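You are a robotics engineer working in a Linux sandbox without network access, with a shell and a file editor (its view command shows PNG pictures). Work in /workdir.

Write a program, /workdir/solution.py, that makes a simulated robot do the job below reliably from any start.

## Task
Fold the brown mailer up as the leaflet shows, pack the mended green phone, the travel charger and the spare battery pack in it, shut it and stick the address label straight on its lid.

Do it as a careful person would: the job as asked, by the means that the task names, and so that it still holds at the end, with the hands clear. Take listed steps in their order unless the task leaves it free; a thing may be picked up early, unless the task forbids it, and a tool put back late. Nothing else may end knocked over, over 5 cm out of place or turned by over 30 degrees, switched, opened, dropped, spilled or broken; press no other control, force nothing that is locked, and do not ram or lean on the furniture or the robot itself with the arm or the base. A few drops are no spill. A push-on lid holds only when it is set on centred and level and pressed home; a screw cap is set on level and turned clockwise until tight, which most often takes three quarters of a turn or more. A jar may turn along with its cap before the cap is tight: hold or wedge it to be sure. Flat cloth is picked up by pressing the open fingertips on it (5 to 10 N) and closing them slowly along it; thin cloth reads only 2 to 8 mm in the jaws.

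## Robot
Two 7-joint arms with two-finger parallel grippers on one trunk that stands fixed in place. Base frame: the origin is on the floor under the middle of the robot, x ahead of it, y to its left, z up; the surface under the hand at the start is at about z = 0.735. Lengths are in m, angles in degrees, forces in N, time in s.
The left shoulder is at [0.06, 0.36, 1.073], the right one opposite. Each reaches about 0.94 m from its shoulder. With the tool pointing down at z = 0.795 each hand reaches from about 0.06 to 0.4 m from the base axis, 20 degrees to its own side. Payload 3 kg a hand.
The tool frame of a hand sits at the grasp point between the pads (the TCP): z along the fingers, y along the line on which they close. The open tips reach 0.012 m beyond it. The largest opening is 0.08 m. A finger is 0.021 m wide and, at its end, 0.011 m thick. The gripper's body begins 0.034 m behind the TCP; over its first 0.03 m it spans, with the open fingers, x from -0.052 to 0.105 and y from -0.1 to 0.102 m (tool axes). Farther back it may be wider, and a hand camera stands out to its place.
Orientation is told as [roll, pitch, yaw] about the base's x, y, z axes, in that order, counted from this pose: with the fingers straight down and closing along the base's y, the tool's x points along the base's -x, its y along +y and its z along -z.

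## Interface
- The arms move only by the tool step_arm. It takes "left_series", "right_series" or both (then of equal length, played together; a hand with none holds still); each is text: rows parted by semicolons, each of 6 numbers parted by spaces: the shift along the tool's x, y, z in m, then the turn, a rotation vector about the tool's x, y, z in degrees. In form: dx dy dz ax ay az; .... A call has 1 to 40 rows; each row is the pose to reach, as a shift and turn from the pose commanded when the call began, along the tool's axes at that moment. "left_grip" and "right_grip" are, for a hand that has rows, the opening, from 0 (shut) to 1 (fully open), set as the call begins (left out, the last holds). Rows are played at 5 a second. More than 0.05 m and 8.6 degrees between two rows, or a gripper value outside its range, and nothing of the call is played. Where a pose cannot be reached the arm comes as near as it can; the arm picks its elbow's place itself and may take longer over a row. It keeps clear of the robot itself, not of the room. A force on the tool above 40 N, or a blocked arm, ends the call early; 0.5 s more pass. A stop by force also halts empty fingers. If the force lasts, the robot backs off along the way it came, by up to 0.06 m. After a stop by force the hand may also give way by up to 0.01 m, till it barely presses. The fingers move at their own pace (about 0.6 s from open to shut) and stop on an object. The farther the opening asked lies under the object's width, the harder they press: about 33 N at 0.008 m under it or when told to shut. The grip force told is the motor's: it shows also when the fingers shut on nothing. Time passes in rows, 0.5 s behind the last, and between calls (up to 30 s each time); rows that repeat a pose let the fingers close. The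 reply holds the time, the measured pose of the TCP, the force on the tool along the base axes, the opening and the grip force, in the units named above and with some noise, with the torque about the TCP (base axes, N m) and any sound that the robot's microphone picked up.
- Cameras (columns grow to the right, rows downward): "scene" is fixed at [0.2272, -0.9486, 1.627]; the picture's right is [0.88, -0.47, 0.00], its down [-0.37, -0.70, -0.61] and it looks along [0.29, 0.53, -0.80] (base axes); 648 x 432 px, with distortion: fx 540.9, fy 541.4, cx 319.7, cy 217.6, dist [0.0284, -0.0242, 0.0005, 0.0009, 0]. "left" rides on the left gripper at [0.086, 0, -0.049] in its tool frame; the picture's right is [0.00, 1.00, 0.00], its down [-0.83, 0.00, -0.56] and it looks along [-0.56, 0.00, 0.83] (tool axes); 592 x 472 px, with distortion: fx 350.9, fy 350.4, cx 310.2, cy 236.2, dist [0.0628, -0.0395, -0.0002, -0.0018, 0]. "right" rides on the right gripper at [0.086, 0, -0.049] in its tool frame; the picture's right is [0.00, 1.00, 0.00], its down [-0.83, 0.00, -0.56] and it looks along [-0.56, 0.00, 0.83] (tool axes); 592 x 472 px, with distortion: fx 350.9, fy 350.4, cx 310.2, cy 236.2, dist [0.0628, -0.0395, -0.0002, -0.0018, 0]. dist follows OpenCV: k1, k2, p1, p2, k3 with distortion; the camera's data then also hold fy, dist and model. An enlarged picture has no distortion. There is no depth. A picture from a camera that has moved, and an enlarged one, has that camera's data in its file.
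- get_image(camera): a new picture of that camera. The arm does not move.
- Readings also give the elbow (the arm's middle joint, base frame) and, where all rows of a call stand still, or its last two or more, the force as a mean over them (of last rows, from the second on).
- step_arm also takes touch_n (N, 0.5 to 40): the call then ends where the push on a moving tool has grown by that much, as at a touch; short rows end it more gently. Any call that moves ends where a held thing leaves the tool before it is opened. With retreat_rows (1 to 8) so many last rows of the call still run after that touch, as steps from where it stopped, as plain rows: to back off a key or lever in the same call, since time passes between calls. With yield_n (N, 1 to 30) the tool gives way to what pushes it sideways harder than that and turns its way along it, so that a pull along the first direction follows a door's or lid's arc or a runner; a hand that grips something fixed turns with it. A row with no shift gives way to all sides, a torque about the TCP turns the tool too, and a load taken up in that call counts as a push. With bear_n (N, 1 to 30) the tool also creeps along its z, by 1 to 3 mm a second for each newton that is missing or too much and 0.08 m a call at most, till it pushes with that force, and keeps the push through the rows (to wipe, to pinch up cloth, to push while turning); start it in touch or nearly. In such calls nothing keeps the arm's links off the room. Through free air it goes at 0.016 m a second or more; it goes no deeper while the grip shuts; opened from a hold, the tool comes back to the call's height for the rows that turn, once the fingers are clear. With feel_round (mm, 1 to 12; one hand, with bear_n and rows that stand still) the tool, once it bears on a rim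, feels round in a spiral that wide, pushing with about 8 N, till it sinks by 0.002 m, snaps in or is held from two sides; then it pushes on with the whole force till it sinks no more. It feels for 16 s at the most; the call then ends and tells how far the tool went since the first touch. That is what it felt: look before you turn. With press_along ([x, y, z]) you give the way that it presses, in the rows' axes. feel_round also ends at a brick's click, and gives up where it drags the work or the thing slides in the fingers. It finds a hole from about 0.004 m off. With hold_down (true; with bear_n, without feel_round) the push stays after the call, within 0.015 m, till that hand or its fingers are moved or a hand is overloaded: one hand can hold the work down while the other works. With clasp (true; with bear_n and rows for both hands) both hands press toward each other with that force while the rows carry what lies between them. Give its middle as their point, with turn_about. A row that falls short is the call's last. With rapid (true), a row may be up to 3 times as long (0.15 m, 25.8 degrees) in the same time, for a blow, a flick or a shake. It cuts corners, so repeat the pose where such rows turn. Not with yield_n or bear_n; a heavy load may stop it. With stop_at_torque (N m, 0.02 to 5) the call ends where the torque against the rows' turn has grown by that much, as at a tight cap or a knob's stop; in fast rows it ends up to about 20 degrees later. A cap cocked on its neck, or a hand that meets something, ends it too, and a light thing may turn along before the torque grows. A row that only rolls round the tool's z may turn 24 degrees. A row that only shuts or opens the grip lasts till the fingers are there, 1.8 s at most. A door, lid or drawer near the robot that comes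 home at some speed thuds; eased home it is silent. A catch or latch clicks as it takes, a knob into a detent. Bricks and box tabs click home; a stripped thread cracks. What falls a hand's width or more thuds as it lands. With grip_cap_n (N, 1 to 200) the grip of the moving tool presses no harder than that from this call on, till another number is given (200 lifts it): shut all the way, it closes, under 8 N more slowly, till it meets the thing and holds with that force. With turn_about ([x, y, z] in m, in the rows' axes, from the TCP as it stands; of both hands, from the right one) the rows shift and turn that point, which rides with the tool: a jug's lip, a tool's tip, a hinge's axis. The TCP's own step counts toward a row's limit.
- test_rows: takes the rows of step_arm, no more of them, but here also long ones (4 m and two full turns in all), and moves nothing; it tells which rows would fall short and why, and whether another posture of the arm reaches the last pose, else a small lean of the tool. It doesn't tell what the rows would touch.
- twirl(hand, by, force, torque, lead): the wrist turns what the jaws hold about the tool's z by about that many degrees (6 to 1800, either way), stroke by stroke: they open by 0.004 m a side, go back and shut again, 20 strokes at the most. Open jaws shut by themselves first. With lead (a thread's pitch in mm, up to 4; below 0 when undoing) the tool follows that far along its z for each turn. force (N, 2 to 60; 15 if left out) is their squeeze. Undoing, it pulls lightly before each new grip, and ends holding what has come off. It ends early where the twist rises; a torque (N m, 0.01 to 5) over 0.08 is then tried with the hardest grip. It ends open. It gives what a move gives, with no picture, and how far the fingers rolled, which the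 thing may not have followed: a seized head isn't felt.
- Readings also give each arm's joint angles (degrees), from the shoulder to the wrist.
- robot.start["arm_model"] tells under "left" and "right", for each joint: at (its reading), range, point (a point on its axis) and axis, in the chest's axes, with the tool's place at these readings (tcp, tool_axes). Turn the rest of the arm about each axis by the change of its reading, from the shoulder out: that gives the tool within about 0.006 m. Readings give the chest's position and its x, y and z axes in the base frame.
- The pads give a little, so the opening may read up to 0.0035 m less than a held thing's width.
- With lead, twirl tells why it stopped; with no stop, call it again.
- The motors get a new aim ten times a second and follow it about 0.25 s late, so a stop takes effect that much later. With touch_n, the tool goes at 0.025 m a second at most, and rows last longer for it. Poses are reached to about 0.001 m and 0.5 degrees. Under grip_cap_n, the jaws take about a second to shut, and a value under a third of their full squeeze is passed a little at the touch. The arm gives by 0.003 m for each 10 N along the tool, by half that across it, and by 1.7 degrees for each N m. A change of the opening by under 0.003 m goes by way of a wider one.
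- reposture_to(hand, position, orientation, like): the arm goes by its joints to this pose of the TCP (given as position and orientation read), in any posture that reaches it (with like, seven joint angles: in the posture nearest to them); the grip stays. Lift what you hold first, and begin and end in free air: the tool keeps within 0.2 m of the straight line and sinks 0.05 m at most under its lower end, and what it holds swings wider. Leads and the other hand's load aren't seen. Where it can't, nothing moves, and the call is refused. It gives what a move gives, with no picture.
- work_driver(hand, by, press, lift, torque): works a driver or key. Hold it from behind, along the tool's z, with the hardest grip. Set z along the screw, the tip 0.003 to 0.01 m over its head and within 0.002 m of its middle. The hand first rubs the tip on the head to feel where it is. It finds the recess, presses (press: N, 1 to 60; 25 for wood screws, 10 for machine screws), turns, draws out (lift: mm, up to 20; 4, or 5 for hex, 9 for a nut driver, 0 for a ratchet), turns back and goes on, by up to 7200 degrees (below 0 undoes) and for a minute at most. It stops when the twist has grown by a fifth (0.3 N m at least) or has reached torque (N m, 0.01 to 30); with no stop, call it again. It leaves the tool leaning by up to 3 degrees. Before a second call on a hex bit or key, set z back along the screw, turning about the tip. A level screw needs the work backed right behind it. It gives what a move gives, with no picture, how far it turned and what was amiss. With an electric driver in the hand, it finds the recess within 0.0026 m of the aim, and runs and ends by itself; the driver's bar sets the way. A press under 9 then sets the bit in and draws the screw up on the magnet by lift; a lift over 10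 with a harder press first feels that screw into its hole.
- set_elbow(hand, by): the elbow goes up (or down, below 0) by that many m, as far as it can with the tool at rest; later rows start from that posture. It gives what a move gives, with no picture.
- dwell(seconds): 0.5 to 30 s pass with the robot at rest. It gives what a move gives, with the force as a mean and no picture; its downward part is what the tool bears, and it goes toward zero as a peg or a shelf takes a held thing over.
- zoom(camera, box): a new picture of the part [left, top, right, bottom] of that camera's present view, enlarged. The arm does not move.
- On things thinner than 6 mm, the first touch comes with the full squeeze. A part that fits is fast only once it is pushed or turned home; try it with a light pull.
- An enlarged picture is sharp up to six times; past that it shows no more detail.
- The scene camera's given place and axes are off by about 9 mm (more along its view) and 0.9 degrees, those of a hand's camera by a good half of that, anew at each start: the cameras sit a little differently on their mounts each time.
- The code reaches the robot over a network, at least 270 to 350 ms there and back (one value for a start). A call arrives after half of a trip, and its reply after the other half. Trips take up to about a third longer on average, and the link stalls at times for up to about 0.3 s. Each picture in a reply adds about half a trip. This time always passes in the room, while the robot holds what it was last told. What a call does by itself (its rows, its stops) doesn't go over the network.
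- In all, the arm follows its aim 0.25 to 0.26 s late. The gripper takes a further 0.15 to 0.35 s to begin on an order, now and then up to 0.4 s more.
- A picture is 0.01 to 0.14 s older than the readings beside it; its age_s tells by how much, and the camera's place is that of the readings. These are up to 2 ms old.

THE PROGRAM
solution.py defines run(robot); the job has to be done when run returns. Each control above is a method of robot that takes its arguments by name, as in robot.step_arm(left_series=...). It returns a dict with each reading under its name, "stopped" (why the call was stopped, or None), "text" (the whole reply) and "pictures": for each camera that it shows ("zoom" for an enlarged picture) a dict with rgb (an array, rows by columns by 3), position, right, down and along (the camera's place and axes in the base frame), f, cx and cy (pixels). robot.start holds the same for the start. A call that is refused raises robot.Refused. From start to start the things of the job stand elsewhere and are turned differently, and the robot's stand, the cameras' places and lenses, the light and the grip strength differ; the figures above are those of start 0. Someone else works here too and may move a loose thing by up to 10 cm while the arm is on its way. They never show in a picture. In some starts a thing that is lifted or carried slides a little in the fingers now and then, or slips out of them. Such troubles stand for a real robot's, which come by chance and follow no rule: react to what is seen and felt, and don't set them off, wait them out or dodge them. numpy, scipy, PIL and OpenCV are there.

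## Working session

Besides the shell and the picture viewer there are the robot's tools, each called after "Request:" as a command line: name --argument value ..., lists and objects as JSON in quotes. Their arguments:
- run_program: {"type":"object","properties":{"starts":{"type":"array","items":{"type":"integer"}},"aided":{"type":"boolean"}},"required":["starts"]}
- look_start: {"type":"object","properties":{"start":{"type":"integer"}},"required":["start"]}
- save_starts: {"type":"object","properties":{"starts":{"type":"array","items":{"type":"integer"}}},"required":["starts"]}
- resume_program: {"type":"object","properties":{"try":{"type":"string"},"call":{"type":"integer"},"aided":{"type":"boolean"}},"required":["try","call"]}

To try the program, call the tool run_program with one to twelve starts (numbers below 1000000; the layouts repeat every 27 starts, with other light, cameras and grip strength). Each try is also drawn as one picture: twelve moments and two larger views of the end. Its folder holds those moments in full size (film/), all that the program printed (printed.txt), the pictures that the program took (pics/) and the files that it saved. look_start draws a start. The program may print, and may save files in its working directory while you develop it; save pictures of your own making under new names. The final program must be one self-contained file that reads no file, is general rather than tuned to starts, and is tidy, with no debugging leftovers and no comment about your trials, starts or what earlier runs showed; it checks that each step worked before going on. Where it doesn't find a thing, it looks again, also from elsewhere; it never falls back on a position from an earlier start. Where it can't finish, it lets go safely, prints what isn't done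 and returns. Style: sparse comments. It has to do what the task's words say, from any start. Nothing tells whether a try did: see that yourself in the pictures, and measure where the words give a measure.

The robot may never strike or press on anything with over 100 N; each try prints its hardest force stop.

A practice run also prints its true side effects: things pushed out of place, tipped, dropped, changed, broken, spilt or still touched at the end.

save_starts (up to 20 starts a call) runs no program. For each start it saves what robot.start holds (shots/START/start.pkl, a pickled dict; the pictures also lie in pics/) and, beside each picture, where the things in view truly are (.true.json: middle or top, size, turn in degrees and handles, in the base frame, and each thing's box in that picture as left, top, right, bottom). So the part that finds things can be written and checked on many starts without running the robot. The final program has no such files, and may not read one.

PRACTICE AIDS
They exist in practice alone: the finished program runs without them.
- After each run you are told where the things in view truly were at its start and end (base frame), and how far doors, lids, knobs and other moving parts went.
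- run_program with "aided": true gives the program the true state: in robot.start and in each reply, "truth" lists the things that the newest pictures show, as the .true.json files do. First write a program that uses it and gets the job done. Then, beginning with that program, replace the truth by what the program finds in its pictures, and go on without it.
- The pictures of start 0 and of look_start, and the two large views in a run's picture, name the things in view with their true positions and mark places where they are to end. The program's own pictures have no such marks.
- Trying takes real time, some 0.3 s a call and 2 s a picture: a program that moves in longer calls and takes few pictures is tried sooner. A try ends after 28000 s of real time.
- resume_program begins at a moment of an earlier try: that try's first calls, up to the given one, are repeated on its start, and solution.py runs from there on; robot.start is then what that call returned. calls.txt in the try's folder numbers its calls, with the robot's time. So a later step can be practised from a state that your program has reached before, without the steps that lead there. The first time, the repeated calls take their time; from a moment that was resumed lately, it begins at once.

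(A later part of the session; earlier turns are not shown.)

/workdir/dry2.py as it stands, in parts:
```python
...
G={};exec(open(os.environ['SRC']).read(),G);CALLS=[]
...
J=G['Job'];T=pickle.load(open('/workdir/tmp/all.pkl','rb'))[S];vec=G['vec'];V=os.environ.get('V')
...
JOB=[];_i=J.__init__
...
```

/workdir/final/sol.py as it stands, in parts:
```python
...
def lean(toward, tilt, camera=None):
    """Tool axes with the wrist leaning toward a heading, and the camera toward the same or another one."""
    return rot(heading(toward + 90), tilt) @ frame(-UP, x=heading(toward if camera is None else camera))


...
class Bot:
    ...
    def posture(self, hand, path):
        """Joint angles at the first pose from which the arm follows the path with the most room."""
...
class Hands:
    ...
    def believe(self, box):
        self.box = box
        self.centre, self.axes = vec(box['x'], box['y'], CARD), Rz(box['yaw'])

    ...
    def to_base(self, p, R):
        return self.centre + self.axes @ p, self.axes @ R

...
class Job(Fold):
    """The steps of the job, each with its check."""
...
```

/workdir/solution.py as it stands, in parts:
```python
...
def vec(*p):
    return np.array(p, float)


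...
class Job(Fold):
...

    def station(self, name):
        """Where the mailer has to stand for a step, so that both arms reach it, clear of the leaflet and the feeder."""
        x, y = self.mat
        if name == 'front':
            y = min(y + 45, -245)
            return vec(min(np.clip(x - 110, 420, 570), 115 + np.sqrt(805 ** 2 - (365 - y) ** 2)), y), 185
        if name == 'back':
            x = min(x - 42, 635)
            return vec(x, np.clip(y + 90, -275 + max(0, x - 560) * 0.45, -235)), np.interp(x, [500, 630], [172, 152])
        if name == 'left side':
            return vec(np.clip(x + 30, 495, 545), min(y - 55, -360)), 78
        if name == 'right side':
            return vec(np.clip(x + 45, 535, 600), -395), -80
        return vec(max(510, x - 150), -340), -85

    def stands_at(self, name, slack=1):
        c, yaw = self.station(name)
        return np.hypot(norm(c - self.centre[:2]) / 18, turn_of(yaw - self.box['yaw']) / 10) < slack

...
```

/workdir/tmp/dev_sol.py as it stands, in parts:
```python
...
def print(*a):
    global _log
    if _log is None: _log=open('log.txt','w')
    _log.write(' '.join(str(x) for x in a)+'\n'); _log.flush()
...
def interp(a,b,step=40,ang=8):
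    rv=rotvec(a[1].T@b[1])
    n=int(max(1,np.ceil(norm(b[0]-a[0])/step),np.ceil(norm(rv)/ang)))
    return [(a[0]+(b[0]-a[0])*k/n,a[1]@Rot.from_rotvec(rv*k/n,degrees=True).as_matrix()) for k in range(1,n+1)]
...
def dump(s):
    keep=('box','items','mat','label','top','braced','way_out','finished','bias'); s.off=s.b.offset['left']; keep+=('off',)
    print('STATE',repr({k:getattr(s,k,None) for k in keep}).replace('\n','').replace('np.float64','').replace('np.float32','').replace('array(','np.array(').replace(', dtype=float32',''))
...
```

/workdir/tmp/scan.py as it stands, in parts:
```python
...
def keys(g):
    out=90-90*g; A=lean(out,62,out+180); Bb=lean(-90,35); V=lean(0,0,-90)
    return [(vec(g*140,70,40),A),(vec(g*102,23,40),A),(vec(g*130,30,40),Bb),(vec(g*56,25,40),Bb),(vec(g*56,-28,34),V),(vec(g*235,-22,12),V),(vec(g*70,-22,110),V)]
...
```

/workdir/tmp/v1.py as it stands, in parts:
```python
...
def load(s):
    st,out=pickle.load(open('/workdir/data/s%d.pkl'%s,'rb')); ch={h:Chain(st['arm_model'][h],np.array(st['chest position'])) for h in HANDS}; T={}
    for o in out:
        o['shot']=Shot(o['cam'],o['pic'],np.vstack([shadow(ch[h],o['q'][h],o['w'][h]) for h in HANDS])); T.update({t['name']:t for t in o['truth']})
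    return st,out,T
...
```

```bash
cd /workdir; cat dry2.py; ls shots; sed -n 1357,1392p solution.py; sed -n 1534,1708p solution.py
```

```text
"""kinematic dry run of solution.py: python3 dry.py START"""
import sys,pickle,json,os,numpy as np
os.chdir('/workdir/tmp')
G={};exec(open(os.environ['SRC']).read(),G);CALLS=[]
if 'axes_of' in G:
    import time; G.update(rpy2R=G['axes_of'],R2rpy=G['rpy_of'],box_dist=G['box_distance'],time=time,NAMES=dict(phone='mended green phone',charger='travel charger',battery='spare battery pack',label='address label'))
    G['Job'].c=property(lambda s:s.centre);G['Job'].step=0;G['Job'].force=lambda s,h:s.F(h)
K=int(os.environ.get('K',0));S=int(sys.argv[1]);st=pickle.load(open('/workdir/shots/%d/start.pkl'%S,'rb'))
t=json.load(open('/workdir/shots/%d/pics/000_scene.true.json'%S));st['truth']=t if isinstance(t,list) else t['things']
class Mock:
    class Refused(Exception): pass
    def __init__(s):
        s.start=st;s.F=[0,0,0];s._n=1;s.t=0;s.ch={h:G['Chain'](st['arm_model'][h],np.array(st['chest position'])) for h in G['HANDS']}
        s.q={h:np.array(st[h+'_joint angles']) for h in s.ch};s.w={h:.08 for h in s.ch}
        s.p={h:(np.array(st[h+'_position'])*1000,G['rpy2R'](st[h+'_orientation'])) for h in s.ch};s.ming=999
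    def reply(s,text='',stopped=None):
        s._n+=1;r={'time':s.t,'text':text,'stopped':stopped}
        for h in s.ch: r.update({h+'_position':s.p[h][0]/1000,h+'_orientation':G['R2rpy'](s.p[h][1]),h+'_force':s.F,h+'_torque':[0,0,0],h+'_gripper_width':max(s.w[h],.002),h+'_gripper_force':0,h+'_joint angles':s.q[h]})
        return r
    def step_arm(s,**k):
        CALLS.append(k)
        rows={h:[np.array(r.split(),float) for r in k[h+'_series'].split(';')] for h in s.ch if h+'_series' in k};p0=dict(s.p);txt='';stop=None
        n=len(list(rows.values())[0]);assert n<=40
        if k.get('touch_n',9)<3: n=max(1,n*2//3);stop='touch';txt='as much as was asked'
        for h in rows:
            if h+'_grip' in k: s.w[h]=k[h+'_grip']*.08;assert 0<=s.w[h]<=.08
        bad=0;g=999
        for i in range(n):
            for h,v in rows.items():
                new=(p0[h][0]+p0[h][1]@v[i][:3]*1000,p0[h][1]@G['Rot'].from_rotvec(v[i][3:],degrees=True).as_matrix())
                d=G['rotvec'](s.p[h][1].T@new[1])
                assert G['norm'](new[0]-s.p[h][0])<=50.01 and G['norm'](d)<=(8.6 if G['norm'](d[:2])>.01 else 24),'row too long'
                s.p[h]=new;s.q[h],e=s.ch[h].ik(*new,s.q[h],n=12);bad=max(bad,e)
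            for h in rows: s.check(h,*s.p[h],s.q[h])
            a,b=[s.ch[h].balls(s.q[h]) for h in s.ch];D=np.linalg.norm(a[:,None,:3]-b[None,:,:3],axis=2)-a[:,None,3]-b[None,:,3]
            if D.min()<g: g=D.min();ij=np.unravel_index(D.argmin(),D.shape);pair=(int(ij[0]),int(ij[1]))
        s.ming=min(s.ming,g)
        if (bad>2 or g<25) and getattr(JOB[0],'step',0)>=K: print('!! step',JOB[0].step,'call',s._n+1,list(rows),'ik %.0f gap %.0f'%(bad,g),*[s.q[h].round().astype(int) for h in rows],*(pair if g<25 else ()))
        s.t+=n*.2+1;return s.reply(txt,stop)
    def reposture_to(s,hand,position,orientation,like=None):
        CALLS.append(dict(p=position,o=orientation,l=like))
        for q in np.linspace(s.q[hand],like,14): s.check(hand,*s.ch[hand].fk(q)[:2],q)
        s.q[hand]=np.array(like);s.p[hand]=(np.array(position)*1000,G['rpy2R'](orientation));s.t+=3;return s.reply()
    worst={};cl={};low=[];rooms={}
    def check(s,h,p,R,q=None):
        j=JOB[0]
        if q is not None and j.mat is not None:
            B=s.ch[h].balls(q);P,r=B[:,:3],B[:,3];hi=P[:,2]-735
            s.low+=[(j.step,*b) for b in np.vstack([B,np.r_[p,14]]) if b[2]-b[3]<762]
            d=np.maximum(np.maximum((j.mat[0]+228-P[:,0])*.906+hi*.423,hi-270),np.abs(P[:,1]-j.mat[1])-200)-r;k=(j.step,h[0],'leaf');s.rooms[k]=min(s.rooms.get(k,99),d.min())
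            if j.label:
                d=G['box_dist'](P-j.label[0],(-17,-59,-75),(103,59,0))-r;k=(j.step,h[0],'feed');s.rooms[k]=min(s.rooms.get(k,99),d.min())
        if not os.environ.get('N'): return
        if not JOB or getattr(JOB[0],'step',0)<K or JOB[0].c is None or getattr(JOB[0],'carrying',0): return
        j=JOB[0];key=repr(sorted(j.A.items()))
        if key not in s.cl:
            def ok(k): return k is None or (j.A.get(k,0) is not None and ok(G['PANELS'][k][0]))
            s.cl[key]={k:v for k,v in G['panel_cloud']({k:v or 0 for k,v in j.A.items()},6).items() if ok(k)}
        p,R=j.M.T@(p-j.c),j.M.T@R
        if p[2]>330: return
        for k,v in s.cl[key].items():
            f,b,c=G['hand_dist'](p,R,s.w[h]*1000,v)
            if np.abs(v[:,2]).max()<1: f=9
            arm=99
            if q is not None and np.abs(v[:,2]).max()>100:
                B=s.ch[h].balls(q)[len(G['HAND_BALLS']):];arm=(np.linalg.norm((v@j.M.T+j.c)[:,None]-B[None,:,:3],axis=2)-B[:,3]).min()
            if np.abs(v[:,2]).max()<1: c+=3
            for nm,x,lim in(('finger',f,0),('body',b,5),('cam',c,7),('arm',arm,15)):
                kk=(s._n+1,h,k,nm)
                if x<lim and x<s.worst.get(kk,(99,))[0]: s.worst[kk]=(x,p)
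    def dwell(s,seconds): s.t+=seconds;return s.reply()
    def get_image(s,camera,box=None):
        r=s.reply();r['pictures']={camera:st['pictures'][camera]};T=[dict(x) for x in st['truth']]
        names={x['name'] for x in T}
        for k in('front wall','back wall','lid','tuck flap'):
            if 'brown mailer '+k not in names and len(sys.argv)>2: T.append({'name':'brown mailer '+k,'now':0})
        for x in T:
            if 'now' in x and len(sys.argv)>2: x['now']=float(sys.argv[2])
        r['truth']=T;return r
    zoom=get_image
MATS={0:(638,-360),1:(586,-310),2:(586,-310),3:(638,-310),4:(538,-410),5:(538,-360),6:(688,-310),7:(538,-310),8:(586,-360),9:(638,-310),10:(486,-310),11:(586,-310),12:(538,-360),13:(688,-310),14:(638,-310),15:(586,-360),16:(586,-360),17:(586,-360),18:(586,-360),19:(638,-360)}
J=G['Job'];T=pickle.load(open('/workdir/tmp/all.pkl','rb'))[S];vec=G['vec'];V=os.environ.get('V')
G['print']=print if 'axes_of' in G else lambda *a:(str(a[0]).startswith(('>> T','>> A','   detour')) or V and str(a[0]).startswith(('>>','   plan','>> LEFT'))) and print(m._n,*a)
J.F=lambda s,h:np.array([20.,20.,20.])*np.sign(s.at(h)+1e-3);J.rep=lambda s,*a,**k:{};J.tell=J.tell_item=lambda *a:None;J.snap=lambda *a:None;G['dump']=lambda s:None
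G['Bot'].clicks=property(lambda s:1,lambda s,v:None);J.glance=lambda s:s.look(s.c+40*G['UP'],[s.box['yaw']+a for a in(0,30,-30,60)],32,340);J.labelled=lambda s:(s.look(s.c+60*G['UP'],[s.box['yaw']-a for a in(90,60,120)],5,260),1);G['Bot'].log=lambda *a:None
class W(float):
    def __sub__(a,b): return 0.
    def __lt__(a,b): return b==14

G['Bot'].width=lambda s,h:W(max(2,s.last[h+'_gripper_width']*1000))
JOB=[];_i=J.__init__
def init(s,r): _i(s,r);JOB.append(s)
J.__init__=init
def survey(s):
    t=T['brown mailer'];s.believe(dict(x=t['centre'][0]*1000,y=t['centre'][1]*1000,yaw=t['yaw']));s.mat=vec(*(eval(os.environ['MAT']) if 'MAT' in os.environ else MATS[S]));s.look(s.c,(180,),15,400)
def find_things(s): s.items={k:vec(*np.array(T[n]['centre'][:2])*1000,T[n]['yaw']) for k,n in G['NAMES'].items() if k!='label'}
def find_label(s):
    P=np.r_[s.mat+(-60,325),810];s.look(P,(215,240,180),20,280);s.label=vec(T['label feeder']['centre'][0]*1000-43+s.mat[0]-MATS[S][0],s.mat[1]+325,810.3),0
J.survey,J.find_things,J.find_label=survey,find_things,find_label;J.measure=J.still_there=lambda *a:True;G['refine']=lambda a,b,*c:b;G['support']=lambda *a:0;J.seen=lambda s,shot,kind,*a:s.items[kind];J.packed=lambda s,k:(s.look(s.c+20*G['UP'],[s.box['yaw']-a for a in(90,60,120)],10,300),1)
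_plan=G['plan_push'];_push=J.push_blank;LAST=[]
G['plan_push']=lambda *a:(LAST.append(_plan(*a)),LAST[-1])[1]
def push(s):
    _push(s)
J.push_blank=push
_ct=J.carry_thing;MOVED=[]
J.carry_thing=lambda s,k,path,*a:(MOVED.append((k,path[-1][0][:2].round())),_ct(s,k,path,*a))
m=Mock();t0=G['time'].time()
try: G['run'](m)
except G['Trouble'] as e: print('FAILED',e)
seen={}
for k,v in m.worst.items(): seen.setdefault(k[1:],[]).append('#%d:%.0f'%(k[0],v[0]))
if os.environ.get('N'): [print('  near',*k,*v) for k,v in seen.items()]
pickle.dump(m.low,open('low%d.pkl'%S,'wb'))
print(S,'dry gap %.0f'%m.ming,m._n,'calls',round(m.t),'s cpu %.0f'%(G['time'].time()-t0),'pushes',len(LAST),*[(k[0],*map(int,p)) for k,p in MOVED[:-3]],'room',{k:int(v) for k,v in m.rooms.items() if v<15})

pickle.dump(CALLS,open(os.environ['OUT'],'wb'))
0
1
10
11
12
13
14
15
16
17
18
19
2
3
4
5
6
7
8
9
    def turn_box(self, goal, yaw):
        """Slides the mailer to another place by its front wall."""
        hand = 'right'
        bot = self.bot
        goal = np.r_[goal, CARD]
        now = self.box['yaw']
        short = turn_of(yaw - now)
        options = []
        wall = self.box['FW']
        under = self.angle('BW') > 30
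        turns = [short, short - 360 * np.sign(short)] if abs(short) > 120 else [short]
        for x, cam, turn in itertools.product((-32, 32), (0, 180), turns):
            R = lean(-90, 4, cam)
            p = vec(x, -51.3 - 52 * cos(wall), 52)
            steps = np.linspace(0, 1, int(max(abs(turn) / 4, norm(goal - self.centre) / 12)) + 2)
            way = [(p + vec(0, -y * under, z), lean(-90, 4 + t * under, cam))
                   for y, z, t in ((45, 66, 0), (22, 38, 10), (5, 18, 5), (0, 0, 0))]
            slide = [(self.centre + (goal - self.centre) * k + Rz(now + turn * k) @ p, Rz(now + turn * k) @ R)
                     for k in steps]
            path = ([self.to_base(way[0][0] + UP * (self.safe_z - 118), way[0][1]), self.to_base(*way[0])] + slide[::6]
                    + [(goal + Rz(yaw) @ (way[0][0] + UP * z), Rz(yaw) @ way[0][1]) for z in (0, self.safe_z - 118)])
            options.append((bot.posture(hand, path)[0][0] - abs(turn) / 60 + 3 * (x * cos(cam) > 0), way, slide, path))
        _, way, slide, path = max(options, key=lambda o: o[0])
        self.rise(hand)
        bot.fly(hand, path)
        self.go(hand, *way[0], grip=40)
        self.creep(hand, way[1:], hold=1)
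        bot.shift(hand, 0, grip=0, hold=4)
        if not 0.5 < bot.width(hand) < 14:
            raise Trouble('nothing between the fingers')
        bot.via(hand, slide[1:], hold=1, loose=True)
        self.believe({**self.box, 'x': goal[0], 'y': goal[1], 'yaw': yaw})
        bot.shift(hand, 0, grip=40, hold=3)
        self.via(hand, way[-2::-1], step=20)

    def bend_ears(self, side):
    def push_phone(self):
        """Slides the phone to the back wall, out of the tuck flap's way."""
        hand = 'right'
        R = lean(0, 0, -90)
        self.fly(hand, vec(0, -36, 90), R, (vec(0, -36, 38), R), grip=40)
        if not self.go(hand, vec(0, -36, 38.5), step=6, hold=1, touch_n=4):
            self.go(hand, vec(0, -13, 38.5), step=3, hold=1, touch_n=8)
            self.shift(hand, -Y * 8, step=4)
        self.shift(hand, UP * 60, step=15)

    def lid_frame(self, tilt):
        """A point of the lid's hinge, and the lid's turn forward from upright."""
        return vec(0, 51.3 + 61 * cos(self.box['BW']), 61 * sin(self.box['BW'])), rot(X, tilt)

    def fork(self, side, tilt, angle, back=0):
        """The pose with a lid wing between the fingers, turned in by the angle."""
        hinge, Q = self.lid_frame(tilt)
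        d = 90 - 90 * side - side * angle
        R = rot(X, max(tilt, tilt * 0.3)) @ lean(d, 32, d)
        return hinge + Q @ (vec(side * 82, 0, 59) + heading(d) * 38) - R[:, 2] * back, R

    def straddle(self, side, tilt, u, v):
        """The pose with a finger on each side of the lid, u in from the lid's side."""
        hinge, Q = self.lid_frame(tilt)
        R = Q @ lean(90 - 90 * side, 72, 270 - 90 * side)
        return hinge + Q @ vec(side * (82 - u), v, 56) - R[:, 2] * TIP, R

    def fold_wings(self):
        """Folds both lid wings in, while the other hand holds the lid."""
        tilt = 8
        rest = self.box['BW'] - 90 + self.box['L']
        for side, hand in ((1, 'right'), (-1, 'left')):
            t = rest if side > 0 else tilt
            self.fly(hand, *self.fork(side, t, 0, 70), self.fork(side, tilt, 0), self.fork(side, tilt, 40),
                     self.fork(side, tilt, 80), grip=60)
            self.go(hand, *self.fork(side, t, 0, 70), grip=60)
            self.creep(hand, [self.fork(side, t, 0)], hold=1)
            self.shift(hand, np.zeros(3), grip=16 if side > 0 else 6, hold=3, loose=True)
            if side > 0:
                self.via(hand, [self.fork(side, a, 0) for a in span(t, tilt, 5)], hold=1, loose=True)
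                self.shift(hand, np.zeros(3), grip=0, hold=3, loose=True)
                if self.bot.width(hand) < 1.2:
                    raise Trouble('the wing is not between the fingers')
                self.box['L'] = tilt + 90 - self.box['BW']
                self.measure([self.snap()], {})
        for side, hand in ((-1, 'left'), (1, 'right')):
            self.via(hand, [self.fork(side, tilt, a) for a in span(0, 80, 6)], grip=6, hold=2, loose=True)
            self.via(hand, [self.fork(side, tilt, a) for a in span(74, 36, 6)], loose=True)
            self.via(hand, [self.fork(side, tilt, 36), self.fork(side, tilt, 36, 45)], grip=24, loose=True)
            self.via(hand, [self.fork(side, tilt, 10, 130)])
            p, R = self.straddle(side, tilt, -130, 0)
            self.bot.fly(hand, [self.to_base(*w) for w in ((p + UP * 50, R), self.straddle(side, tilt, -52, 16),
                                                           self.straddle(side, tilt, 28, -2))])
            self.via(hand, [self.straddle(side, tilt, -75, 12), self.straddle(side, tilt, -52, 16)], grip=46, hold=1)
            self.via(hand, [self.straddle(side, tilt, u, v) for u, v in ((-35, 13), (-10, -1), (10, -3), (28, -3))],
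                     step=6, hold=1, loose=True)
            self.go(hand, *self.straddle(side, tilt, 28, -2), grip=0, grip_cap_n=12, step=2, hold=6, loose=True)
        self.release_wing('right', 1, tilt)

    def release_wing(self, hand, side, tilt):
        self.go(hand, *self.straddle(side, tilt, 28, -8), grip=40, grip_cap_n=200, hold=2, loose=True)
        self.via(hand, [self.straddle(side, tilt, -10, -8), self.straddle(side, tilt, -60, 3)], step=12, loose=True)

    def corner(self, tilt, deep, cam, x=25):
        """The pose with a finger on the lid and one on the tuck flap, which bends the flap over."""
        hinge, Q = self.lid_frame(tilt)
        R = Q @ rot(X, -36) @ lean(0, 0, cam)
        return hinge + Q @ vec(x, 0, 100) + R[:, 2] * (deep - TIP), R

    def shut_lid(self):
        """Bends the tuck flap and brings the lid down, with the flap behind the front wall."""
        hand = 'right'
        upright = 8
        width = 40
        cam = 0
        deep = 25
        self.shift(hand, vec(30, -20, 60))
        self.safe_z = 270
        self.box.update(LLW=92, RLW=92)
        self.inspect(RLW=(0, 120))
        self.fly(hand, *self.corner(upright, -60, cam), self.corner(upright, deep, cam), self.corner(66, deep, cam),
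                 (vec(25, -20, 75), lean(90, 10, cam)), grip=width)
        self.via(hand, [self.corner(upright, -35, cam)], grip=width)
        self.via(hand, [self.corner(upright, deep, cam)], step=5, hold=2, loose=True)
        self.release_wing('left', -1, upright)
        self.shift('left', vec(-30, 0, 60))
        for begin, end in ((upright, 24), (24, 45), (45, 66)):
            self.via(hand, [self.corner(t, deep, cam) for t in span(begin, end, 2)], hold=1, loose=True)

        def press(tilt):
            hinge, Q = self.lid_frame(tilt)
            R = rot(X, np.interp(tilt, [66, 78, 90], [30, 0, -5])) @ lean(0, 0, cam)
            return hinge + Q @ vec(25, 1.5, 69) - R @ vec(0, width / 2 * np.sign(R[1, 1]), TIP), R

        self.via(hand, [press(t) for t in span(67, 80, 1.5)], hold=1, loose=True)
        for force in (15, 10, 6):
            self.via(hand, [press(t) for t in span(82, 96, 2) if press(t)[0][2] < self.aim(hand)[0][2] + 0.1], hold=2,
                     soft=True, touch_n=force)
            if self.at(hand)[2] < 77:
                self.finished.add('lid')
                break
        self.shift(hand, UP * 60, step=15)

    def push_box(self, far):
        """Slides the shut box toward its left end."""
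        hand = 'right'
        R = lean(0, 0, 0)
        self.fly(hand, vec(118, 0, 110), R, (vec(118, 0, 36), R), (vec(100 - far, 0, 36), R), grip=64)
        self.creep(hand, [(vec(118, 0, 36), R)])
        self.go(hand, vec(105 - far, 0, 36), step=6, hold=1, touch_n=15)
        self.shift(hand, X * 10)
        self.shift(hand, UP * 70)
        x, y, _ = self.centre - self.axes @ X * far
        self.believe({**self.box, 'x': x, 'y': y})

    def take_label(self, place, yaw):
        """Peels the label off the feeder by its free end."""
        hand = 'left'
        bot = self.bot
        ahead = heading(yaw)
        R = frame(ahead * cos(42) - UP * sin(42), x=np.cross(UP, ahead))

        def pose(d, z):
            return place + ahead * (d - 40) + UP * z, R

        bot.fly(hand, [pose(-50, 60), pose(0, 8), pose(-35, 100), self.to_base(*self.label_pose(0, 90)),
                       self.to_base(*self.label_pose(1))])
        bot.go(hand, *pose(-25, 8), grip=34)
        bot.exact(hand, *pose(1, 7))
        bot.shift(hand, 0, grip=0, hold=5, soft=True)
        bot.via(hand, [pose(-7, 21), pose(-30, 62)], step=4, loose=True)
        bot.via(hand, [pose(-35, 100)], loose=True)

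    def label_pose(self, k, up=0):
        """k runs from 0, with the label's far end on the lid, to 1, with all but the held end laid down."""
        R = frame(Y * cos(42) - UP * sin(42), x=-X)
        back, high = [np.interp(k, [0, 0.25, 0.5, 0.75, 1], v) for v in ((49, 57, 63, 67, 68), (50, 39, 28, 18, 10))]
        return vec(0, 40 + 61 * cos(self.box['BW']) - back, 62 + high + up) - R[:, 2] * TIP, R

    def lay_label(self):
        """Lays the label on the lid from its far end, and pins it there while the hand lets go."""
        hand, holder = 'left', 'right'
        holding = lean(60, 52)

        def tip(z):
            return vec(2, 27, 62 + z + drop(holding, 0)) - holding[:, 2] * TIP * [1, 1, 0]

        self.via(hand, [self.label_pose(0, 90), self.label_pose(0, 22)], step=25, loose=True)
        self.glance()
        self.park_right()
        self.via(hand, [self.label_pose(0, 22), self.label_pose(0, 12)], step=15, loose=True)
        self.bot.exact(hand, *self.to_base(*self.label_pose(0, 6)))
        for k in (0, 0.25, 0.5, 0.75, 1):
            self.via(hand, [self.label_pose(k)], step=3, hold=1, loose=True)
        aside = tip(0) + vec(130, 40, 80)
        self.bot.fly(holder, [self.to_base(aside, holding), self.to_base(tip(0), holding)])
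        self.via(holder, [(tip(30) + vec(40, 40, 0), holding), (tip(6), holding)], grip=0, hold=1)
        self.shift(holder, -UP * 10, step=2, hold=2)
        p, R = self.label_pose(1)
        self.go(hand, p + R[:, 1] * np.sign(R[2, 1]) * 4, grip=9, hold=2, loose=True)
        self.shift(hand, -Y * 14 + UP * 2, step=2, loose=True)
        self.shift(hand, -Y * 20 + UP * 6, step=3, loose=True)
        self.go(holder, tip(15), step=5)
        self.via(holder, [(tip(30) + vec(40, 40, 0), holding), (aside, holding)], soft=True)
        self.shift(hand, vec(-40, 0, 70), soft=True)
        self.shift(hand, vec(-120, 20, 30), soft=True)

    def press_label(self):
        hand = 'right'
        R = lean(0, 0, 0)
        self.fly(hand, vec(-17, 28, 100), R, grip=0)
        self.via(hand, [(vec(x, y, 62 + TIP + dz + 0.045 * (y - 50)), R) for y in (28, 0, -28) for x in (-17, 17)
                        for dz in (6, 0, -3, -3, 6)], step=8)
        self.shift(hand, UP * 60)
```

Request:
save_starts --starts '[20,21,22,23,24,25,26]'

```text
shots/20: start.pkl, pics/000_scene.true.json, pics/000_right.true.json, pics/000_left.true.json
shots/21: start.pkl, pics/000_scene.true.json, pics/000_right.true.json, pics/000_left.true.json
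shots/22: start.pkl, pics/000_scene.true.json, pics/000_right.true.json, pics/000_left.true.json
shots/23: start.pkl, pics/000_scene.true.json, pics/000_right.true.json, pics/000_left.true.json
shots/24: start.pkl, pics/000_scene.true.json, pics/000_right.true.json, pics/000_left.true.json
shots/25: start.pkl, pics/000_scene.true.json, pics/000_right.true.json, pics/000_left.true.json
shots/26: start.pkl, pics/000_scene.true.json, pics/000_right.true.json, pics/000_left.true.json
```

```bash
cd /workdir; nproc; python3 - <<'E'
import json,glob,pickle
A=pickle.load(open('tmp/all.pkl','rb'))
print(type(A),len(A), list(A[0].keys())[:60])
for S in range(27):
    T={}
    for f in sorted(glob.glob('shots/%d/pics/*.true.json'%S)):
        t=json.load(open(f)); t=t if isinstance(t,list) else t['things']
        for x in t: T.setdefault(x['name'],x)
    def g(n):
        x=T.get(n)
        if not x: return None
        c=x.get('centre',x.get('middle',x.get('top')))
        return [round(v*1000) for v in c[:2]]+[round(x.get('yaw',0))]
    print(S,*[(n[:8],g(n)) for n in('brown mailer','label feeder','address label','mended green phone','travel charger','spare battery pack')])
print(json.dumps(T.get('label feeder')), list(T))
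E
```

```text
2
<class 'dict'> 20 ['brown mailer', 'mended green phone', 'brown mailer inside', 'travel charger', 'spare battery pack', 'address label', 'label feeder', 'coin motor', 'earpiece', 'front camera', 'charging board', 'thumb nut', 'main board', 'orange battery', 'brown mailer tuck flap', 'screen press base', 'cross bar', 'brown mailer left lid wing', 'brown mailer left back ear', 'brown mailer lid', 'yellow rubber pad', 'brown mailer back wall', 'brown mailer left outer wall', 'brown mailer left wall top', 'brown mailer left inner wall', 'brown mailer right back ear', 'brown mailer right lid wing', 'brown mailer front wall', 'brown mailer right outer wall', 'brown mailer left front ear', 'brown mailer right front ear', 'pressure plate']
0 ('brown ma', [656, -478, 29]) ('label fe', [576, -34, -89]) ('address ', [533, -34, -89]) ('mended g', [542, -722, -79]) ('travel c', [598, -630, -175]) ('spare ba', [654, -727, 80])
1 ('brown ma', [500, -385, 130]) ('label fe', [566, 15, -90]) ('address ', [523, 15, -90]) ('mended g', [437, -705, 26]) ('travel c', [576, -642, -149]) ('spare ba', [824, -610, 66])
2 ('brown ma', [556, -543, -31]) ('label fe', [566, 15, -90]) ('address ', [523, 15, -90]) ('mended g', [422, -592, -109]) ('travel c', [430, -713, 131]) ('spare ba', [787, -601, -107])
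3 ('brown ma', [608, -251, 135]) ('label fe', [623, 14, -89]) ('address ', [580, 13, -89]) ('mended g', [678, -736, 92]) ('travel c', [537, -718, -96]) ('spare ba', [502, -609, -108])
4 ('brown ma', [565, -370, 103]) ('label fe', [516, -85, -90]) ('address ', [473, -85, -90]) ('mended g', [402, -824, -69]) ('travel c', [458, -729, -8]) ('spare ba', [550, -777, 136])
5 ('brown ma', [591, -381, 88]) ('label fe', [505, -37, -89]) ('address ', [462, -38, -89]) ('mended g', [423, -707, -87]) ('travel c', [546, -668, -78]) ('spare ba', [637, -667, -69])
6 ('brown ma', [633, -465, 160]) ('label fe', [662, 21, -88]) ('address ', [619, 20, -88]) ('mended g', [483, -638, -170]) ('travel c', [700, -617, 77]) ('spare ba', [836, -610, -79])
7 ('brown ma', [547, -282, 132]) ('label fe', [509, 17, -95]) ('address ', [466, 21, -95]) ('mended g', [558, -632, 1]) ('travel c', [399, -657, 134]) ('spare ba', [644, -739, 92])
8 ('brown ma', [470, -364, -102]) ('label fe', [582, -31, -92]) ('address ', [539, -30, -92]) ('mended g', [410, -639, 100]) ('travel c', [517, -763, -76]) ('spare ba', [721, -733, 151])
9 ('brown ma', [580, -360, -93]) ('label fe', [616, 15, -90]) ('address ', [573, 15, -90]) ('mended g', [531, -611, 102]) ('travel c', [557, -705, -97]) ('spare ba', [745, -605, 85])
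10 ('brown ma', [437, -342, -99]) ('label fe', [501, 23, -89]) ('address ', [458, 22, -89]) ('mended g', [349, -674, -160]) ('travel c', [482, -625, 124]) ('spare ba', [575, -665, -141])
11 ('brown ma', [661, -390, 86]) ('label fe', [559, 15, -87]) ('address ', [516, 13, -87]) ('mended g', [539, -695, 30]) ('travel c', [416, -724, -125]) ('spare ba', [649, -767, 9])
12 ('brown ma', [450, -431, 28]) ('label fe', [489, -31, -87]) ('address ', [446, -33, -87]) ('mended g', [413, -694, -163]) ('travel c', [598, -730, 116]) ('spare ba', [702, -656, -77])
13 ('brown ma', [616, -436, -90]) ('label fe', [666, 15, -90]) ('address ', [623, 15, -90]) ('mended g', [527, -579, -12]) ('travel c', [693, -676, -65]) ('spare ba', [606, -667, 0])
14 ('brown ma', [515, -426, -79]) ('label fe', [598, 16, -87]) ('address ', [555, 14, -87]) ('mended g', [511, -658, 7]) ('travel c', [762, -649, 56]) ('spare ba', [630, -633, -75])
15 ('brown ma', [504, -378, -69]) ('label fe', [572, -32, -87]) ('address ', [529, -34, -87]) ('mended g', [439, -641, -89]) ('travel c', [737, -673, -80]) ('spare ba', [579, -725, 26])
16 ('brown ma', [550, -443, -97]) ('label fe', [628, -30, -93]) ('address ', [585, -28, -93]) ('mended g', [591, -783, 87]) ('travel c', [477, -784, -68]) ('spare ba', [609, -705, -65])
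17 ('brown ma', [544, -471, 126]) ('label fe', [566, -35, -90]) ('address ', [523, -35, -90]) ('mended g', [463, -715, -80]) ('travel c', [572, -687, -82]) ('spare ba', [726, -541, 23])
18 ('brown ma', [565, -447, -166]) ('label fe', [576, -32, -90]) ('address ', [533, -32, -90]) ('mended g', [563, -793, -168]) ('travel c', [433, -670, -5]) ('spare ba', [664, -697, 81])
19 ('brown ma', [616, -397, 175]) ('label fe', [612, -31, -92]) ('address ', [569, -29, -92]) ('mended g', [484, -778, 152]) ('travel c', [627, -685, -84]) ('spare ba', [576, -643, 84])
20 ('brown ma', [634, -361, -149]) ('label fe', [519, 20, -87]) ('address ', [476, 18, -87]) ('mended g', [513, -665, 66]) ('travel c', [733, -682, -63]) ('spare ba', [627, -695, -40])
21 ('brown ma', [469, -439, -126]) ('label fe', [508, -32, -90]) ('address ', [465, -32, -90]) ('mended g', [347, -703, 160]) ('travel c', [626, -678, 16]) ('spare ba', [446, -727, 178])
22 ('brown ma', [550, -594, 131]) ('label fe', [516, -135, -90]) ('address ', [473, -135, -90]) ('mended g', [340, -769, -20]) ('travel c', [496, -718, 16]) ('spare ba', [595, -725, 54])
23 ('brown ma', [551, -479, -28]) ('label fe', [631, 17, -93]) ('address ', [588, 19, -93]) ('mended g', [701, -690, 91]) ('travel c', [444, -654, -123]) ('spare ba', [570, -751, 82])
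24 ('brown ma', [545, -238, 155]) ('label fe', [516, 15, -90]) ('address ', [473, 15, -90]) ('mended g', [443, -704, -164]) ('travel c', [534, -699, -93]) ('spare ba', [754, -621, -85])
25 ('brown ma', [623, -459, -118]) ('label fe', [648, 19, -86]) ('address ', [605, 16, -86]) ('mended g', [527, -655, -22]) ('travel c', [659, -699, -123]) ('spare ba', [749, -672, -77])
26 ('brown ma', [521, -472, 26]) ('label fe', [516, -35, -90]) ('address ', [473, -35, -90]) ('mended g', [618, -737, -2]) ('travel c', [363, -715, 163]) ('spare ba', [701, -710, 42])
{"name": "label feeder", "centre": [0.516, -0.035, 0.772], "size": [0.12, 0.118, 0.075], "yaw": -90.0, "tilt": 0, "foot_top_z": [0.735, 0.81], "box": [292, 98, 467, 252]} ['brown mailer', 'mended green phone', 'brown mailer inside', 'travel charger', 'spare battery pack', 'address label', 'label feeder', 'brown mailer left outer wall', 'brown mailer left wall top', 'brown mailer left back ear', 'brown mailer left front ear', 'brown mailer left inner wall', 'brown mailer back wall', 'brown mailer front wall', 'thumb nut', 'brown mailer tuck flap']
```

View /workdir/shots/22/pics/000_scene.png

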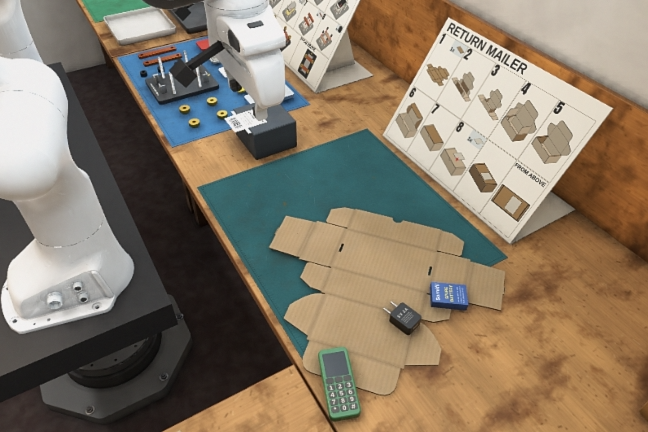

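```bash
cd /workdir; cp solution.py tmp/new.py; python3 - <<'E'
import json,glob,pickle
A=pickle.load(open('tmp/all.pkl','rb'))
for S in range(20,27):
    T={}
    for f in sorted(glob.glob('shots/%d/pics/*.true.json'%S)):
        t=json.load(open(f)); t=t if isinstance(t,list) else t['things']
        for x in t: T.setdefault(x['name'],x)
    A[S]=T
pickle.dump(A,open('tmp/all.pkl','wb'))
s=open('dry2.py').read()
s=s.replace("19:(638,-360)}","19:(638,-360),20:(538,-310),21:(538,-360),22:(538,-460),23:(638,-310),24:(538,-310),25:(638,-310),26:(538,-360)}")
s=s.replace("j=JOB[0]\n        if q is not None and j.mat","j=JOB[0];j.step=STEP[0]\n        if q is not None and j.mat")
s=s.replace("JOB=[];_i=","STEP=[0];_a=J.achieve\ndef ach(s,*a): STEP[0]+=1;s.step=STEP[0];_a(s,*a)\nJ.achieve=ach\nJOB=[];_i=")
s=s.replace("k=(j.step,h[0],'feed');","d=np.minimum(d,G['box_dist'](P-j.label[0],(-42,-27,-1),(0,27,1))-r+999*(j.step==13));k=(j.step,h[0],'feed');")
s=s.replace("if v<15}","if v<25}")
open('dry2.py','w').write(s)
s=open('tmp/new.py').read()
old=s[s.index("    def station(self, name):"):s.index("    def stands_at(")]
new='''    def station(self, name):
        """Where the mailer has to stand for a step, so that both arms reach it, clear of the leaflet and the feeder."""
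        x, y = self.mat
        cramped = np.interp(y, [-455, -420], [1, 0])  # the feeder stands at the edge of the left arm's reach
        if name == 'front':
            y = np.clip(y + 45, -380, -245)
            return vec(min(np.clip(x - 110, 420, 570), 115 + np.sqrt(805 ** 2 - (365 - y) ** 2)), y), 185
        if name == 'back':
            x = min(x - 42, 635)
            return (vec(x, np.clip(y + 90, -275 + max(0, x - 560) * 0.45, -235)) - vec(6, 45) * cramped,
                    np.interp(x, [500, 630], [172, 152]) - 20 * cramped)
        if name == 'left side':
            return vec(np.clip(x + 30, 495, 545) - 35 * cramped, min(y - 55, -360)), 78
        if name == 'right side':
            return vec(np.clip(x + 45, 535, 600), -395) - vec(15, 25) * cramped, -80
        return vec(max(510, x - 150), -340), -85

'''
open('tmp/new.py','w').write(s.replace(old,new))
E
(OMP_NUM_THREADS=1 K=0 SRC=/workdir/tmp/new.py OUT=n22.pkl timeout 400 python3 dry2.py 22 > tmp/d22.txt 2>&1 &
OMP_NUM_THREADS=1 K=0 SRC=/workdir/tmp/new.py OUT=n4.pkl timeout 400 python3 dry2.py 4 > tmp/d4.txt 2>&1; wait); cat tmp/d22.txt; echo; cat tmp/d4.txt
```

```text
!! step 2 call 80 ['right'] ik 0 gap 18 [-129   31  137  135  -19   78   19] 30 8
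While folding the left ears in: out of reach.
While folding the left ears in: out of reach.
While folding the left ears in: out of reach.
While folding the left ears in: out of reach.
Stopped: folding the left ears in did not work.
Not done: folding the left ears in, locking the left wall, folding the right ears in, locking the right wall, bending the lid back, packing the battery, packing the charger, packing the phone, shutting the lid, sticking the label on.
22 dry gap 18 171 calls 429 s cpu 44 pushes 2 room {(3, 'r', 'feed'): 12, (3, 'l', 'feed'): 20, (4, 'r', 'feed'): 12}

!! step 2 call 90 ['right'] ik 0 gap 14 [-127   31  137  135  -19   78   22] 30 8
!! step 6 call 263 ['right'] ik 0 gap 21 [-56  43  45 135  15  -5 -60] 26 17
The mailer is folded, packed, shut and labelled.
4 dry gap 14 479 calls 1205 s cpu 95 pushes 5 ('c', 518, -900) ('b', 618, -820) room {(3, 'r', 'feed'): 7, (4, 'r', 'feed'): 7, (12, 'l', 'feed'): 4}
```

```bash
cd /workdir; sed -n 420,482p tmp/new.py; sed -n 1392,1533p tmp/new.py; cat > tmp/scan.py <<'E'
import pickle,numpy as np
exec(open('/workdir/tmp/new.py').read())
st=pickle.load(open('/workdir/shots/22/start.pkl','rb'))
class M: start=st
j=Job(M);j.mat=vec(538,-460);j.safe_z=290
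j.bot.last=dict(st);j.bot.last['right_joint angles']=[-50,10,-20,120,0,50,-60]
R=lean(0,30,180)
for yaw in (78,85):
  for y in (-465,-480,-495,-510):
    row=[]
    for x in (490,510,530,545):
        j.believe(dict(x=x,y=y,yaw=yaw))
        row.append([round(j.bot.posture('left',[j.to_base(vec(168,0,z),R) for z in zs])[0][0]) for zs in ((290,120,20),(120,20))])
    print(yaw,y,row)
E
OMP_NUM_THREADS=1 timeout 300 python3 tmp/scan.py
```

```text
def blank_panels():
    """Each panel of the flat blank as (parent, point of its hinge, axis of its hinge, outline).

    B: base, FW and BW: front and back wall, L: lid, TF: tuck flap. After L or R for the side, FE and BE: front and
    back ear, OW: outer wall, WT: wall top, IW: inner wall, LW: lid wing.
    """
    front = [(-89.8, -51.3), (-89.8, -111.7), (-10.5, -111.7), (-8, -104.5), (0, -101.2), (8, -104.5), (10.5, -111.7),
             (89.8, -111.7), (89.8, -51.3)]
    flap = [(77.2, 212.2), (77.2, 245), (75, 254), (69, 262), (62, 265), (54, 266.2), (-54, 266.2), (-62, 265),
            (-69, 262), (-75, 254), (-77.2, 245), (-77.2, 212.2)]
    ear = [(90, 55), (133, 55), (136.8, 58.5), (136.8, 94.7), (111.5, 108.7), (90, 109.8)]
    outer = [(93.2, -51.3), (99, -52.8), (154.4, -52.8), (154.4, 52.8), (99, 52.8), (93.2, 51.3)]
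    top = [(154.4, -48.7), (161.1, -48.7), (161.1, 48.7), (154.4, 48.7)]
    inner = [(161.1, -48.7), (219.3, -45.7), (219.3, -10), (222.3, -9.5), (222.3, 9.5), (219.3, 10), (219.3, 45.7),
             (161.1, 48.7)]
    wing = [(82, 114), (91.5, 116), (103.8, 122), (115.8, 132.7), (125.6, 144.6), (133.6, 156.7), (133.6, 186.7),
            (82, 205.2)]
    panels = dict(B=(None, None, None, [(-93.2, -51.3), (93.2, -51.3), (93.2, 51.3), (-93.2, 51.3)]),
                  FW=('B', (0, -51.3), (-1, 0), front),
                  BW=('B', (0, 51.3), (1, 0), [(89.8, 51.3), (89.8, 112.2), (-89.8, 112.2), (-89.8, 51.3)]),
                  L=('BW', (0, 112.2), (1, 0), [(82.4, 112.2), (82.4, 212.2), (-82.4, 212.2), (-82.4, 112.2)]),
                  TF=('L', (0, 212.2), (1, 0), flap))
    for k, side in (('L', -1), ('R', 1)):
        for name, parent, outline in (('FE', 'FW', [(x, -y) for x, y in ear]), ('BE', 'BW', ear), ('OW', 'B', outer),
                                      ('WT', k + 'OW', top), ('IW', k + 'WT', inner), ('LW', 'L', wing)):
            panels[k + name] = parent, (side * outline[0][0], 0), (0, -side), [(side * x, y) for x, y in outline]
    return panels


PANELS = blank_panels()


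def panel_frames(angles):
    """Each panel's turn and shift away from the flat blank, at these hinge angles."""
    frames = {}
    for k, (parent, pivot, axis, _) in PANELS.items():
        if parent is None:
            frames[k] = np.eye(3), np.zeros(3)
            continue
        R, t = frames[parent]
        Q = rot([*axis, 0], angles.get(k, 0))
        p = np.array([*pivot, 0.0])
        frames[k] = R @ Q, t + R @ (p - Q @ p)
    return frames


def family(*names):
    """The numbers of these panels and of all that hang on them."""
    names = set(names)
    for name, (parent, *_) in PANELS.items():
        if parent in names:
            names.add(name)
    return [i for i, name in enumerate(PANELS) if name in names]


def placed(state):
    """The panels' turns and shifts in the base frame."""
    M = Rz(state['yaw'])
    c = vec(state['x'], state['y'], CARD)
    F = panel_frames(state).values()
    return M @ np.array([R for R, t in F]), np.array([t for R, t in F]) @ M.T + c


    def bend_ears(self, side):
        """Bends a side's back ear and front ear in."""
        hand = 'right'
        k = 'LR'[side > 0]
        width = 60 if side < 0 else 46

        def back(e, w=width):
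            return ear_pose(side, 'back', e, w)

        def low(e):
            return ear_pose(side, 'low', e)

        def high(e):
            return ear_pose(side, HANDS[side > 0], e)

        p, R = back(-27, 76)
        self.fly(hand, p + vec(side * 70, 0, 60), R, (p, R), back(50), back(150), low(0), high(150),
                 (vec(side * 235, -22, 12), high(150)[1]), grip=76)
        self.via(hand, [(p + vec(side * 35, 0, 8), R), (p + vec(side * 10, 0, 2), R), (p, R)])
        self.via(hand, [back(e, 76) for e in span(-27, 2, 6)])
        self.via(hand, [back(e) for e in span(10, 156, 6)], grip=width, hold=1, soft=True)
        p, R = back(85)
        self.via(hand, [back(e) for e in span(145, 85, 12)]
                 + [(p - R[:, 2] * 45, R), (vec(side * 135, -95, 100), low(-30)[1])])
        p, R = low(-30)
        self.via(hand, [(p + vec(side * 15, -10, 50), R)], grip=0, hold=2)
        self.via(hand, [(p + vec(0, -3, 8), R), (p, R)] + [low(e) for e in span(-30, 82, 7)])
        p, R = high(25)
        self.via(hand, [low(e) for e in (70, 50, 30)] + [(p + vec(side * 12, -8, 8), R), (p, R)])
        self.via(hand, [high(e) for e in span(25, 100, 7)], hold=1)
        self.via(hand, [high(e) for e in span(105, 155, 7)], hold=1)
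        self.via(hand,
                 [high(e) for e in span(145, 90, 12)] + [(high(90)[0] + vec(side * 15, 0, d), R) for d in (0, 55)])
        self.box.update({k + 'FE': 85, k + 'BE': 85})
        self.finished.add(k + 'E')

    def square_up(self, side):
        """Pushes the front and back walls upright, so that the ears lie between the side wall's layers."""
        hand = 'right'
        R = lean(-90, 18 if side < 0 else 8)
        x = side * 50
        self.via(hand, [(vec(side * 130, -100, 70), R), (vec(x, -100, 52), R), (vec(x, -80, 56), R),
                        (vec(x, -63, 56), R)], hold=1)
        self.via(hand, [(vec(x, -70, 56), R), (vec(x, -85, 60), R), (vec(x, -85, 260), R), (vec(x, 125, 260), R),
                        (vec(x, 125, 200), R), (vec(x, 70, 202), R), (vec(x, 45, 202), R), (vec(x, 25, 202), R)],
                 hold=1)
        self.via(hand,
                 [(vec(x, 35, 205), R), (vec(x, 50, 215), R), (vec(x, 60, 260), R), (vec(side * 230, -20, 260), R)])

    def roll_side_wall(self, side, lies_flat):
        """Raises a side wall and rolls its inner half over the ears."""
        hand = 'right'
        outward = X * side
        hinge = vec(side * 93.2, -10, 0)
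        tilt = 20 if side < 0 else 4
        R = lean(0, 0, -90)
        leaning = lean(-90, tilt)
        self.fly(hand, vec(side * 245, -24, 140), R, (vec(side * 230, -24, 12), R), (vec(side * 85, -10, 110), leaning),
                 (vec(side * 90, -10, 35), leaning))
        if lies_flat:
            self.pry(hand, vec(side * 158, -24, 0), outward, 61.4, R, 46, [4.5, 8])
            self.shift(hand, vec(side * 10, 0, 20))
        if side < 0:
            self.square_up(side)

        def point(u, z, w=0):
            return hinge + (u + FINGER + w / 2) * outward + (z + TIP) * UP

        def arc(k):
            keys = ((0, 0, 24, 50, 74, 92), (13, 35, 35, 35, 32, 28), (0, 0, 0, 3, 16, 24), (9, 9, 9, 7, 0, 0),
                    (10, 16, 26, 26, 12, 0), (0, 0, 0, 4, 14, 20))
            wall, curl, d, low, out, forward = [np.interp(k, [0, 10, 20, 30, 40, 50], v) for v in keys]
            a = wall + curl
            edge = (hinge + outward * (63 * cos(wall) + (63 - d) * cos(a) + d / 16 * sin(a))
                    + UP * (63 * sin(wall) + (63 - d) * sin(a) - d / 16 * cos(a)))
            Q = rot(Y, side * out) @ lean(-90, forward * tilt / 20)
            return edge + rot(Y, side * out) @ (outward * FINGER + UP * (TIP - low)), Q

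        p, Q = arc(0)
        self.via(hand, [(p + outward * 10 + UP * 45, Q), (p + outward * 9 + UP * 8, Q), (p + outward * 7 + UP, Q)]
                 + [arc(k) for k in span(0, 20, 1.2)])
        self.via(hand, [arc(k) for k in span(21, 50, 1.2)])
        R = leaning

        def over(f, w):
            u = -3.3 - 40 * sin(f) + 5.5 * cos(f)
            z = 61 + 40 * cos(f) + 5.5 * sin(f)
            return point(u, z, w)

        self.via(hand, [(over(f, 0), R) for f in span(30, 45, 5)])
        for w in (20, 40, 60):
            self.go(hand, over(45, w), grip=w, hold=1)
        self.via(hand, [(over(f, 60), R) for f in span(50, 95, 5)])

        def mid(w, z):
            return hinge + outward * (2.3 - w / 2) + UP * (z + TIP)

        for w, z in ((52, 53), (44, 45), (44, 33), (34, 31)):
            self.go(hand, mid(w, z), grip=w, hold=1, step=4, soft=True)

    def lock(self, side):
        """Squeezes a side wall's two halves together and presses its tab down till it clicks into the base."""
        hand = 'right'
        tilt = 20 if side < 0 else 4
        R = lean(-90, tilt)

        def mid(w, z):
            return vec(side * (95.5 - w / 2), -10, z + TIP)

        seat = 63.6 - 34 * cos(tilt) + 21 * sin(tilt)
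        for attempt in range(4):
            for _ in range(3):
                if not self.go(hand, mid(11, seat - 6), grip=0, hold=5, step=4, soft=True, grip_cap_n=200):
                    break
            if self.bot.width(hand) < 5:
                raise Trouble('the wall is not between the fingers')
            stop = self.go(hand, mid(11, seat - 23), step=2, hold=2, soft=True, grip_cap_n=(10, 13, 8, 11)[attempt])
            if not stop and self.force(hand)[2] < 31:
                self.shift(hand, UP * max(-4, (self.force(hand)[2] - 34) / 3.1), step=1, hold=2, soft=True)
            self.go(hand, mid(11, seat - 15), grip=15, hold=2, step=4, soft=True, grip_cap_n=200)
            self.go(hand, mid(11, seat - 25), step=2, soft=True, touch_n=24)
            if self.bot.clicks:
                break
        else:
            raise Trouble('no click')
        self.shift(hand, -R[:, 2] * 12, step=3)
        self.shift(hand, np.zeros(3), grip=24, hold=2, loose=True)
        self.shift(hand, -R[:, 2] * 68, loose=True)

    def bend_lid_back(self):
        """Bends the lid back, out of the way of the packing."""
        hand = 'right'
        R = lean(-90, 12)

        def pose(a):
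            return vec(55, 51.3 + 94 * sin(a) - 1.5, 61 + 94 * cos(a)) - R @ vec(-9, 0, TIP), R

        self.via(hand, [(vec(75, -30, 170), R), pose(-8)] + [pose(a) for a in span(0, 80, 5)], grip=0, hold=2)
        self.via(hand, [pose(a) for a in span(70, 20, 10)] + [(vec(75, 40, 220), R)])
        self.box['L'] = -36
        self.safe_z = 240

78 -465 [[4, 14], [4, 13], [4, 12], [3, 11]]
78 -480 [[1, 12], [1, 11], [1, 10], [-24, -20]]
78 -495 [[1, 9], [1, 8], [-51, -41], [-158, -145]]
78 -510 [[1, 6], [-42, -28], [-156, -151], [-239, -236]]
85 -465 [[1, 9], [1, 8], [1, 7], [1, 7]]
85 -480 [[1, 6], [1, 6], [1, 5], [1, 4]]
85 -495 [[1, 4], [1, 1], [1, 1], [1, 1]]
85 -510 [[1, 1], [1, 1], [1, 1], [-52, -32]]
```

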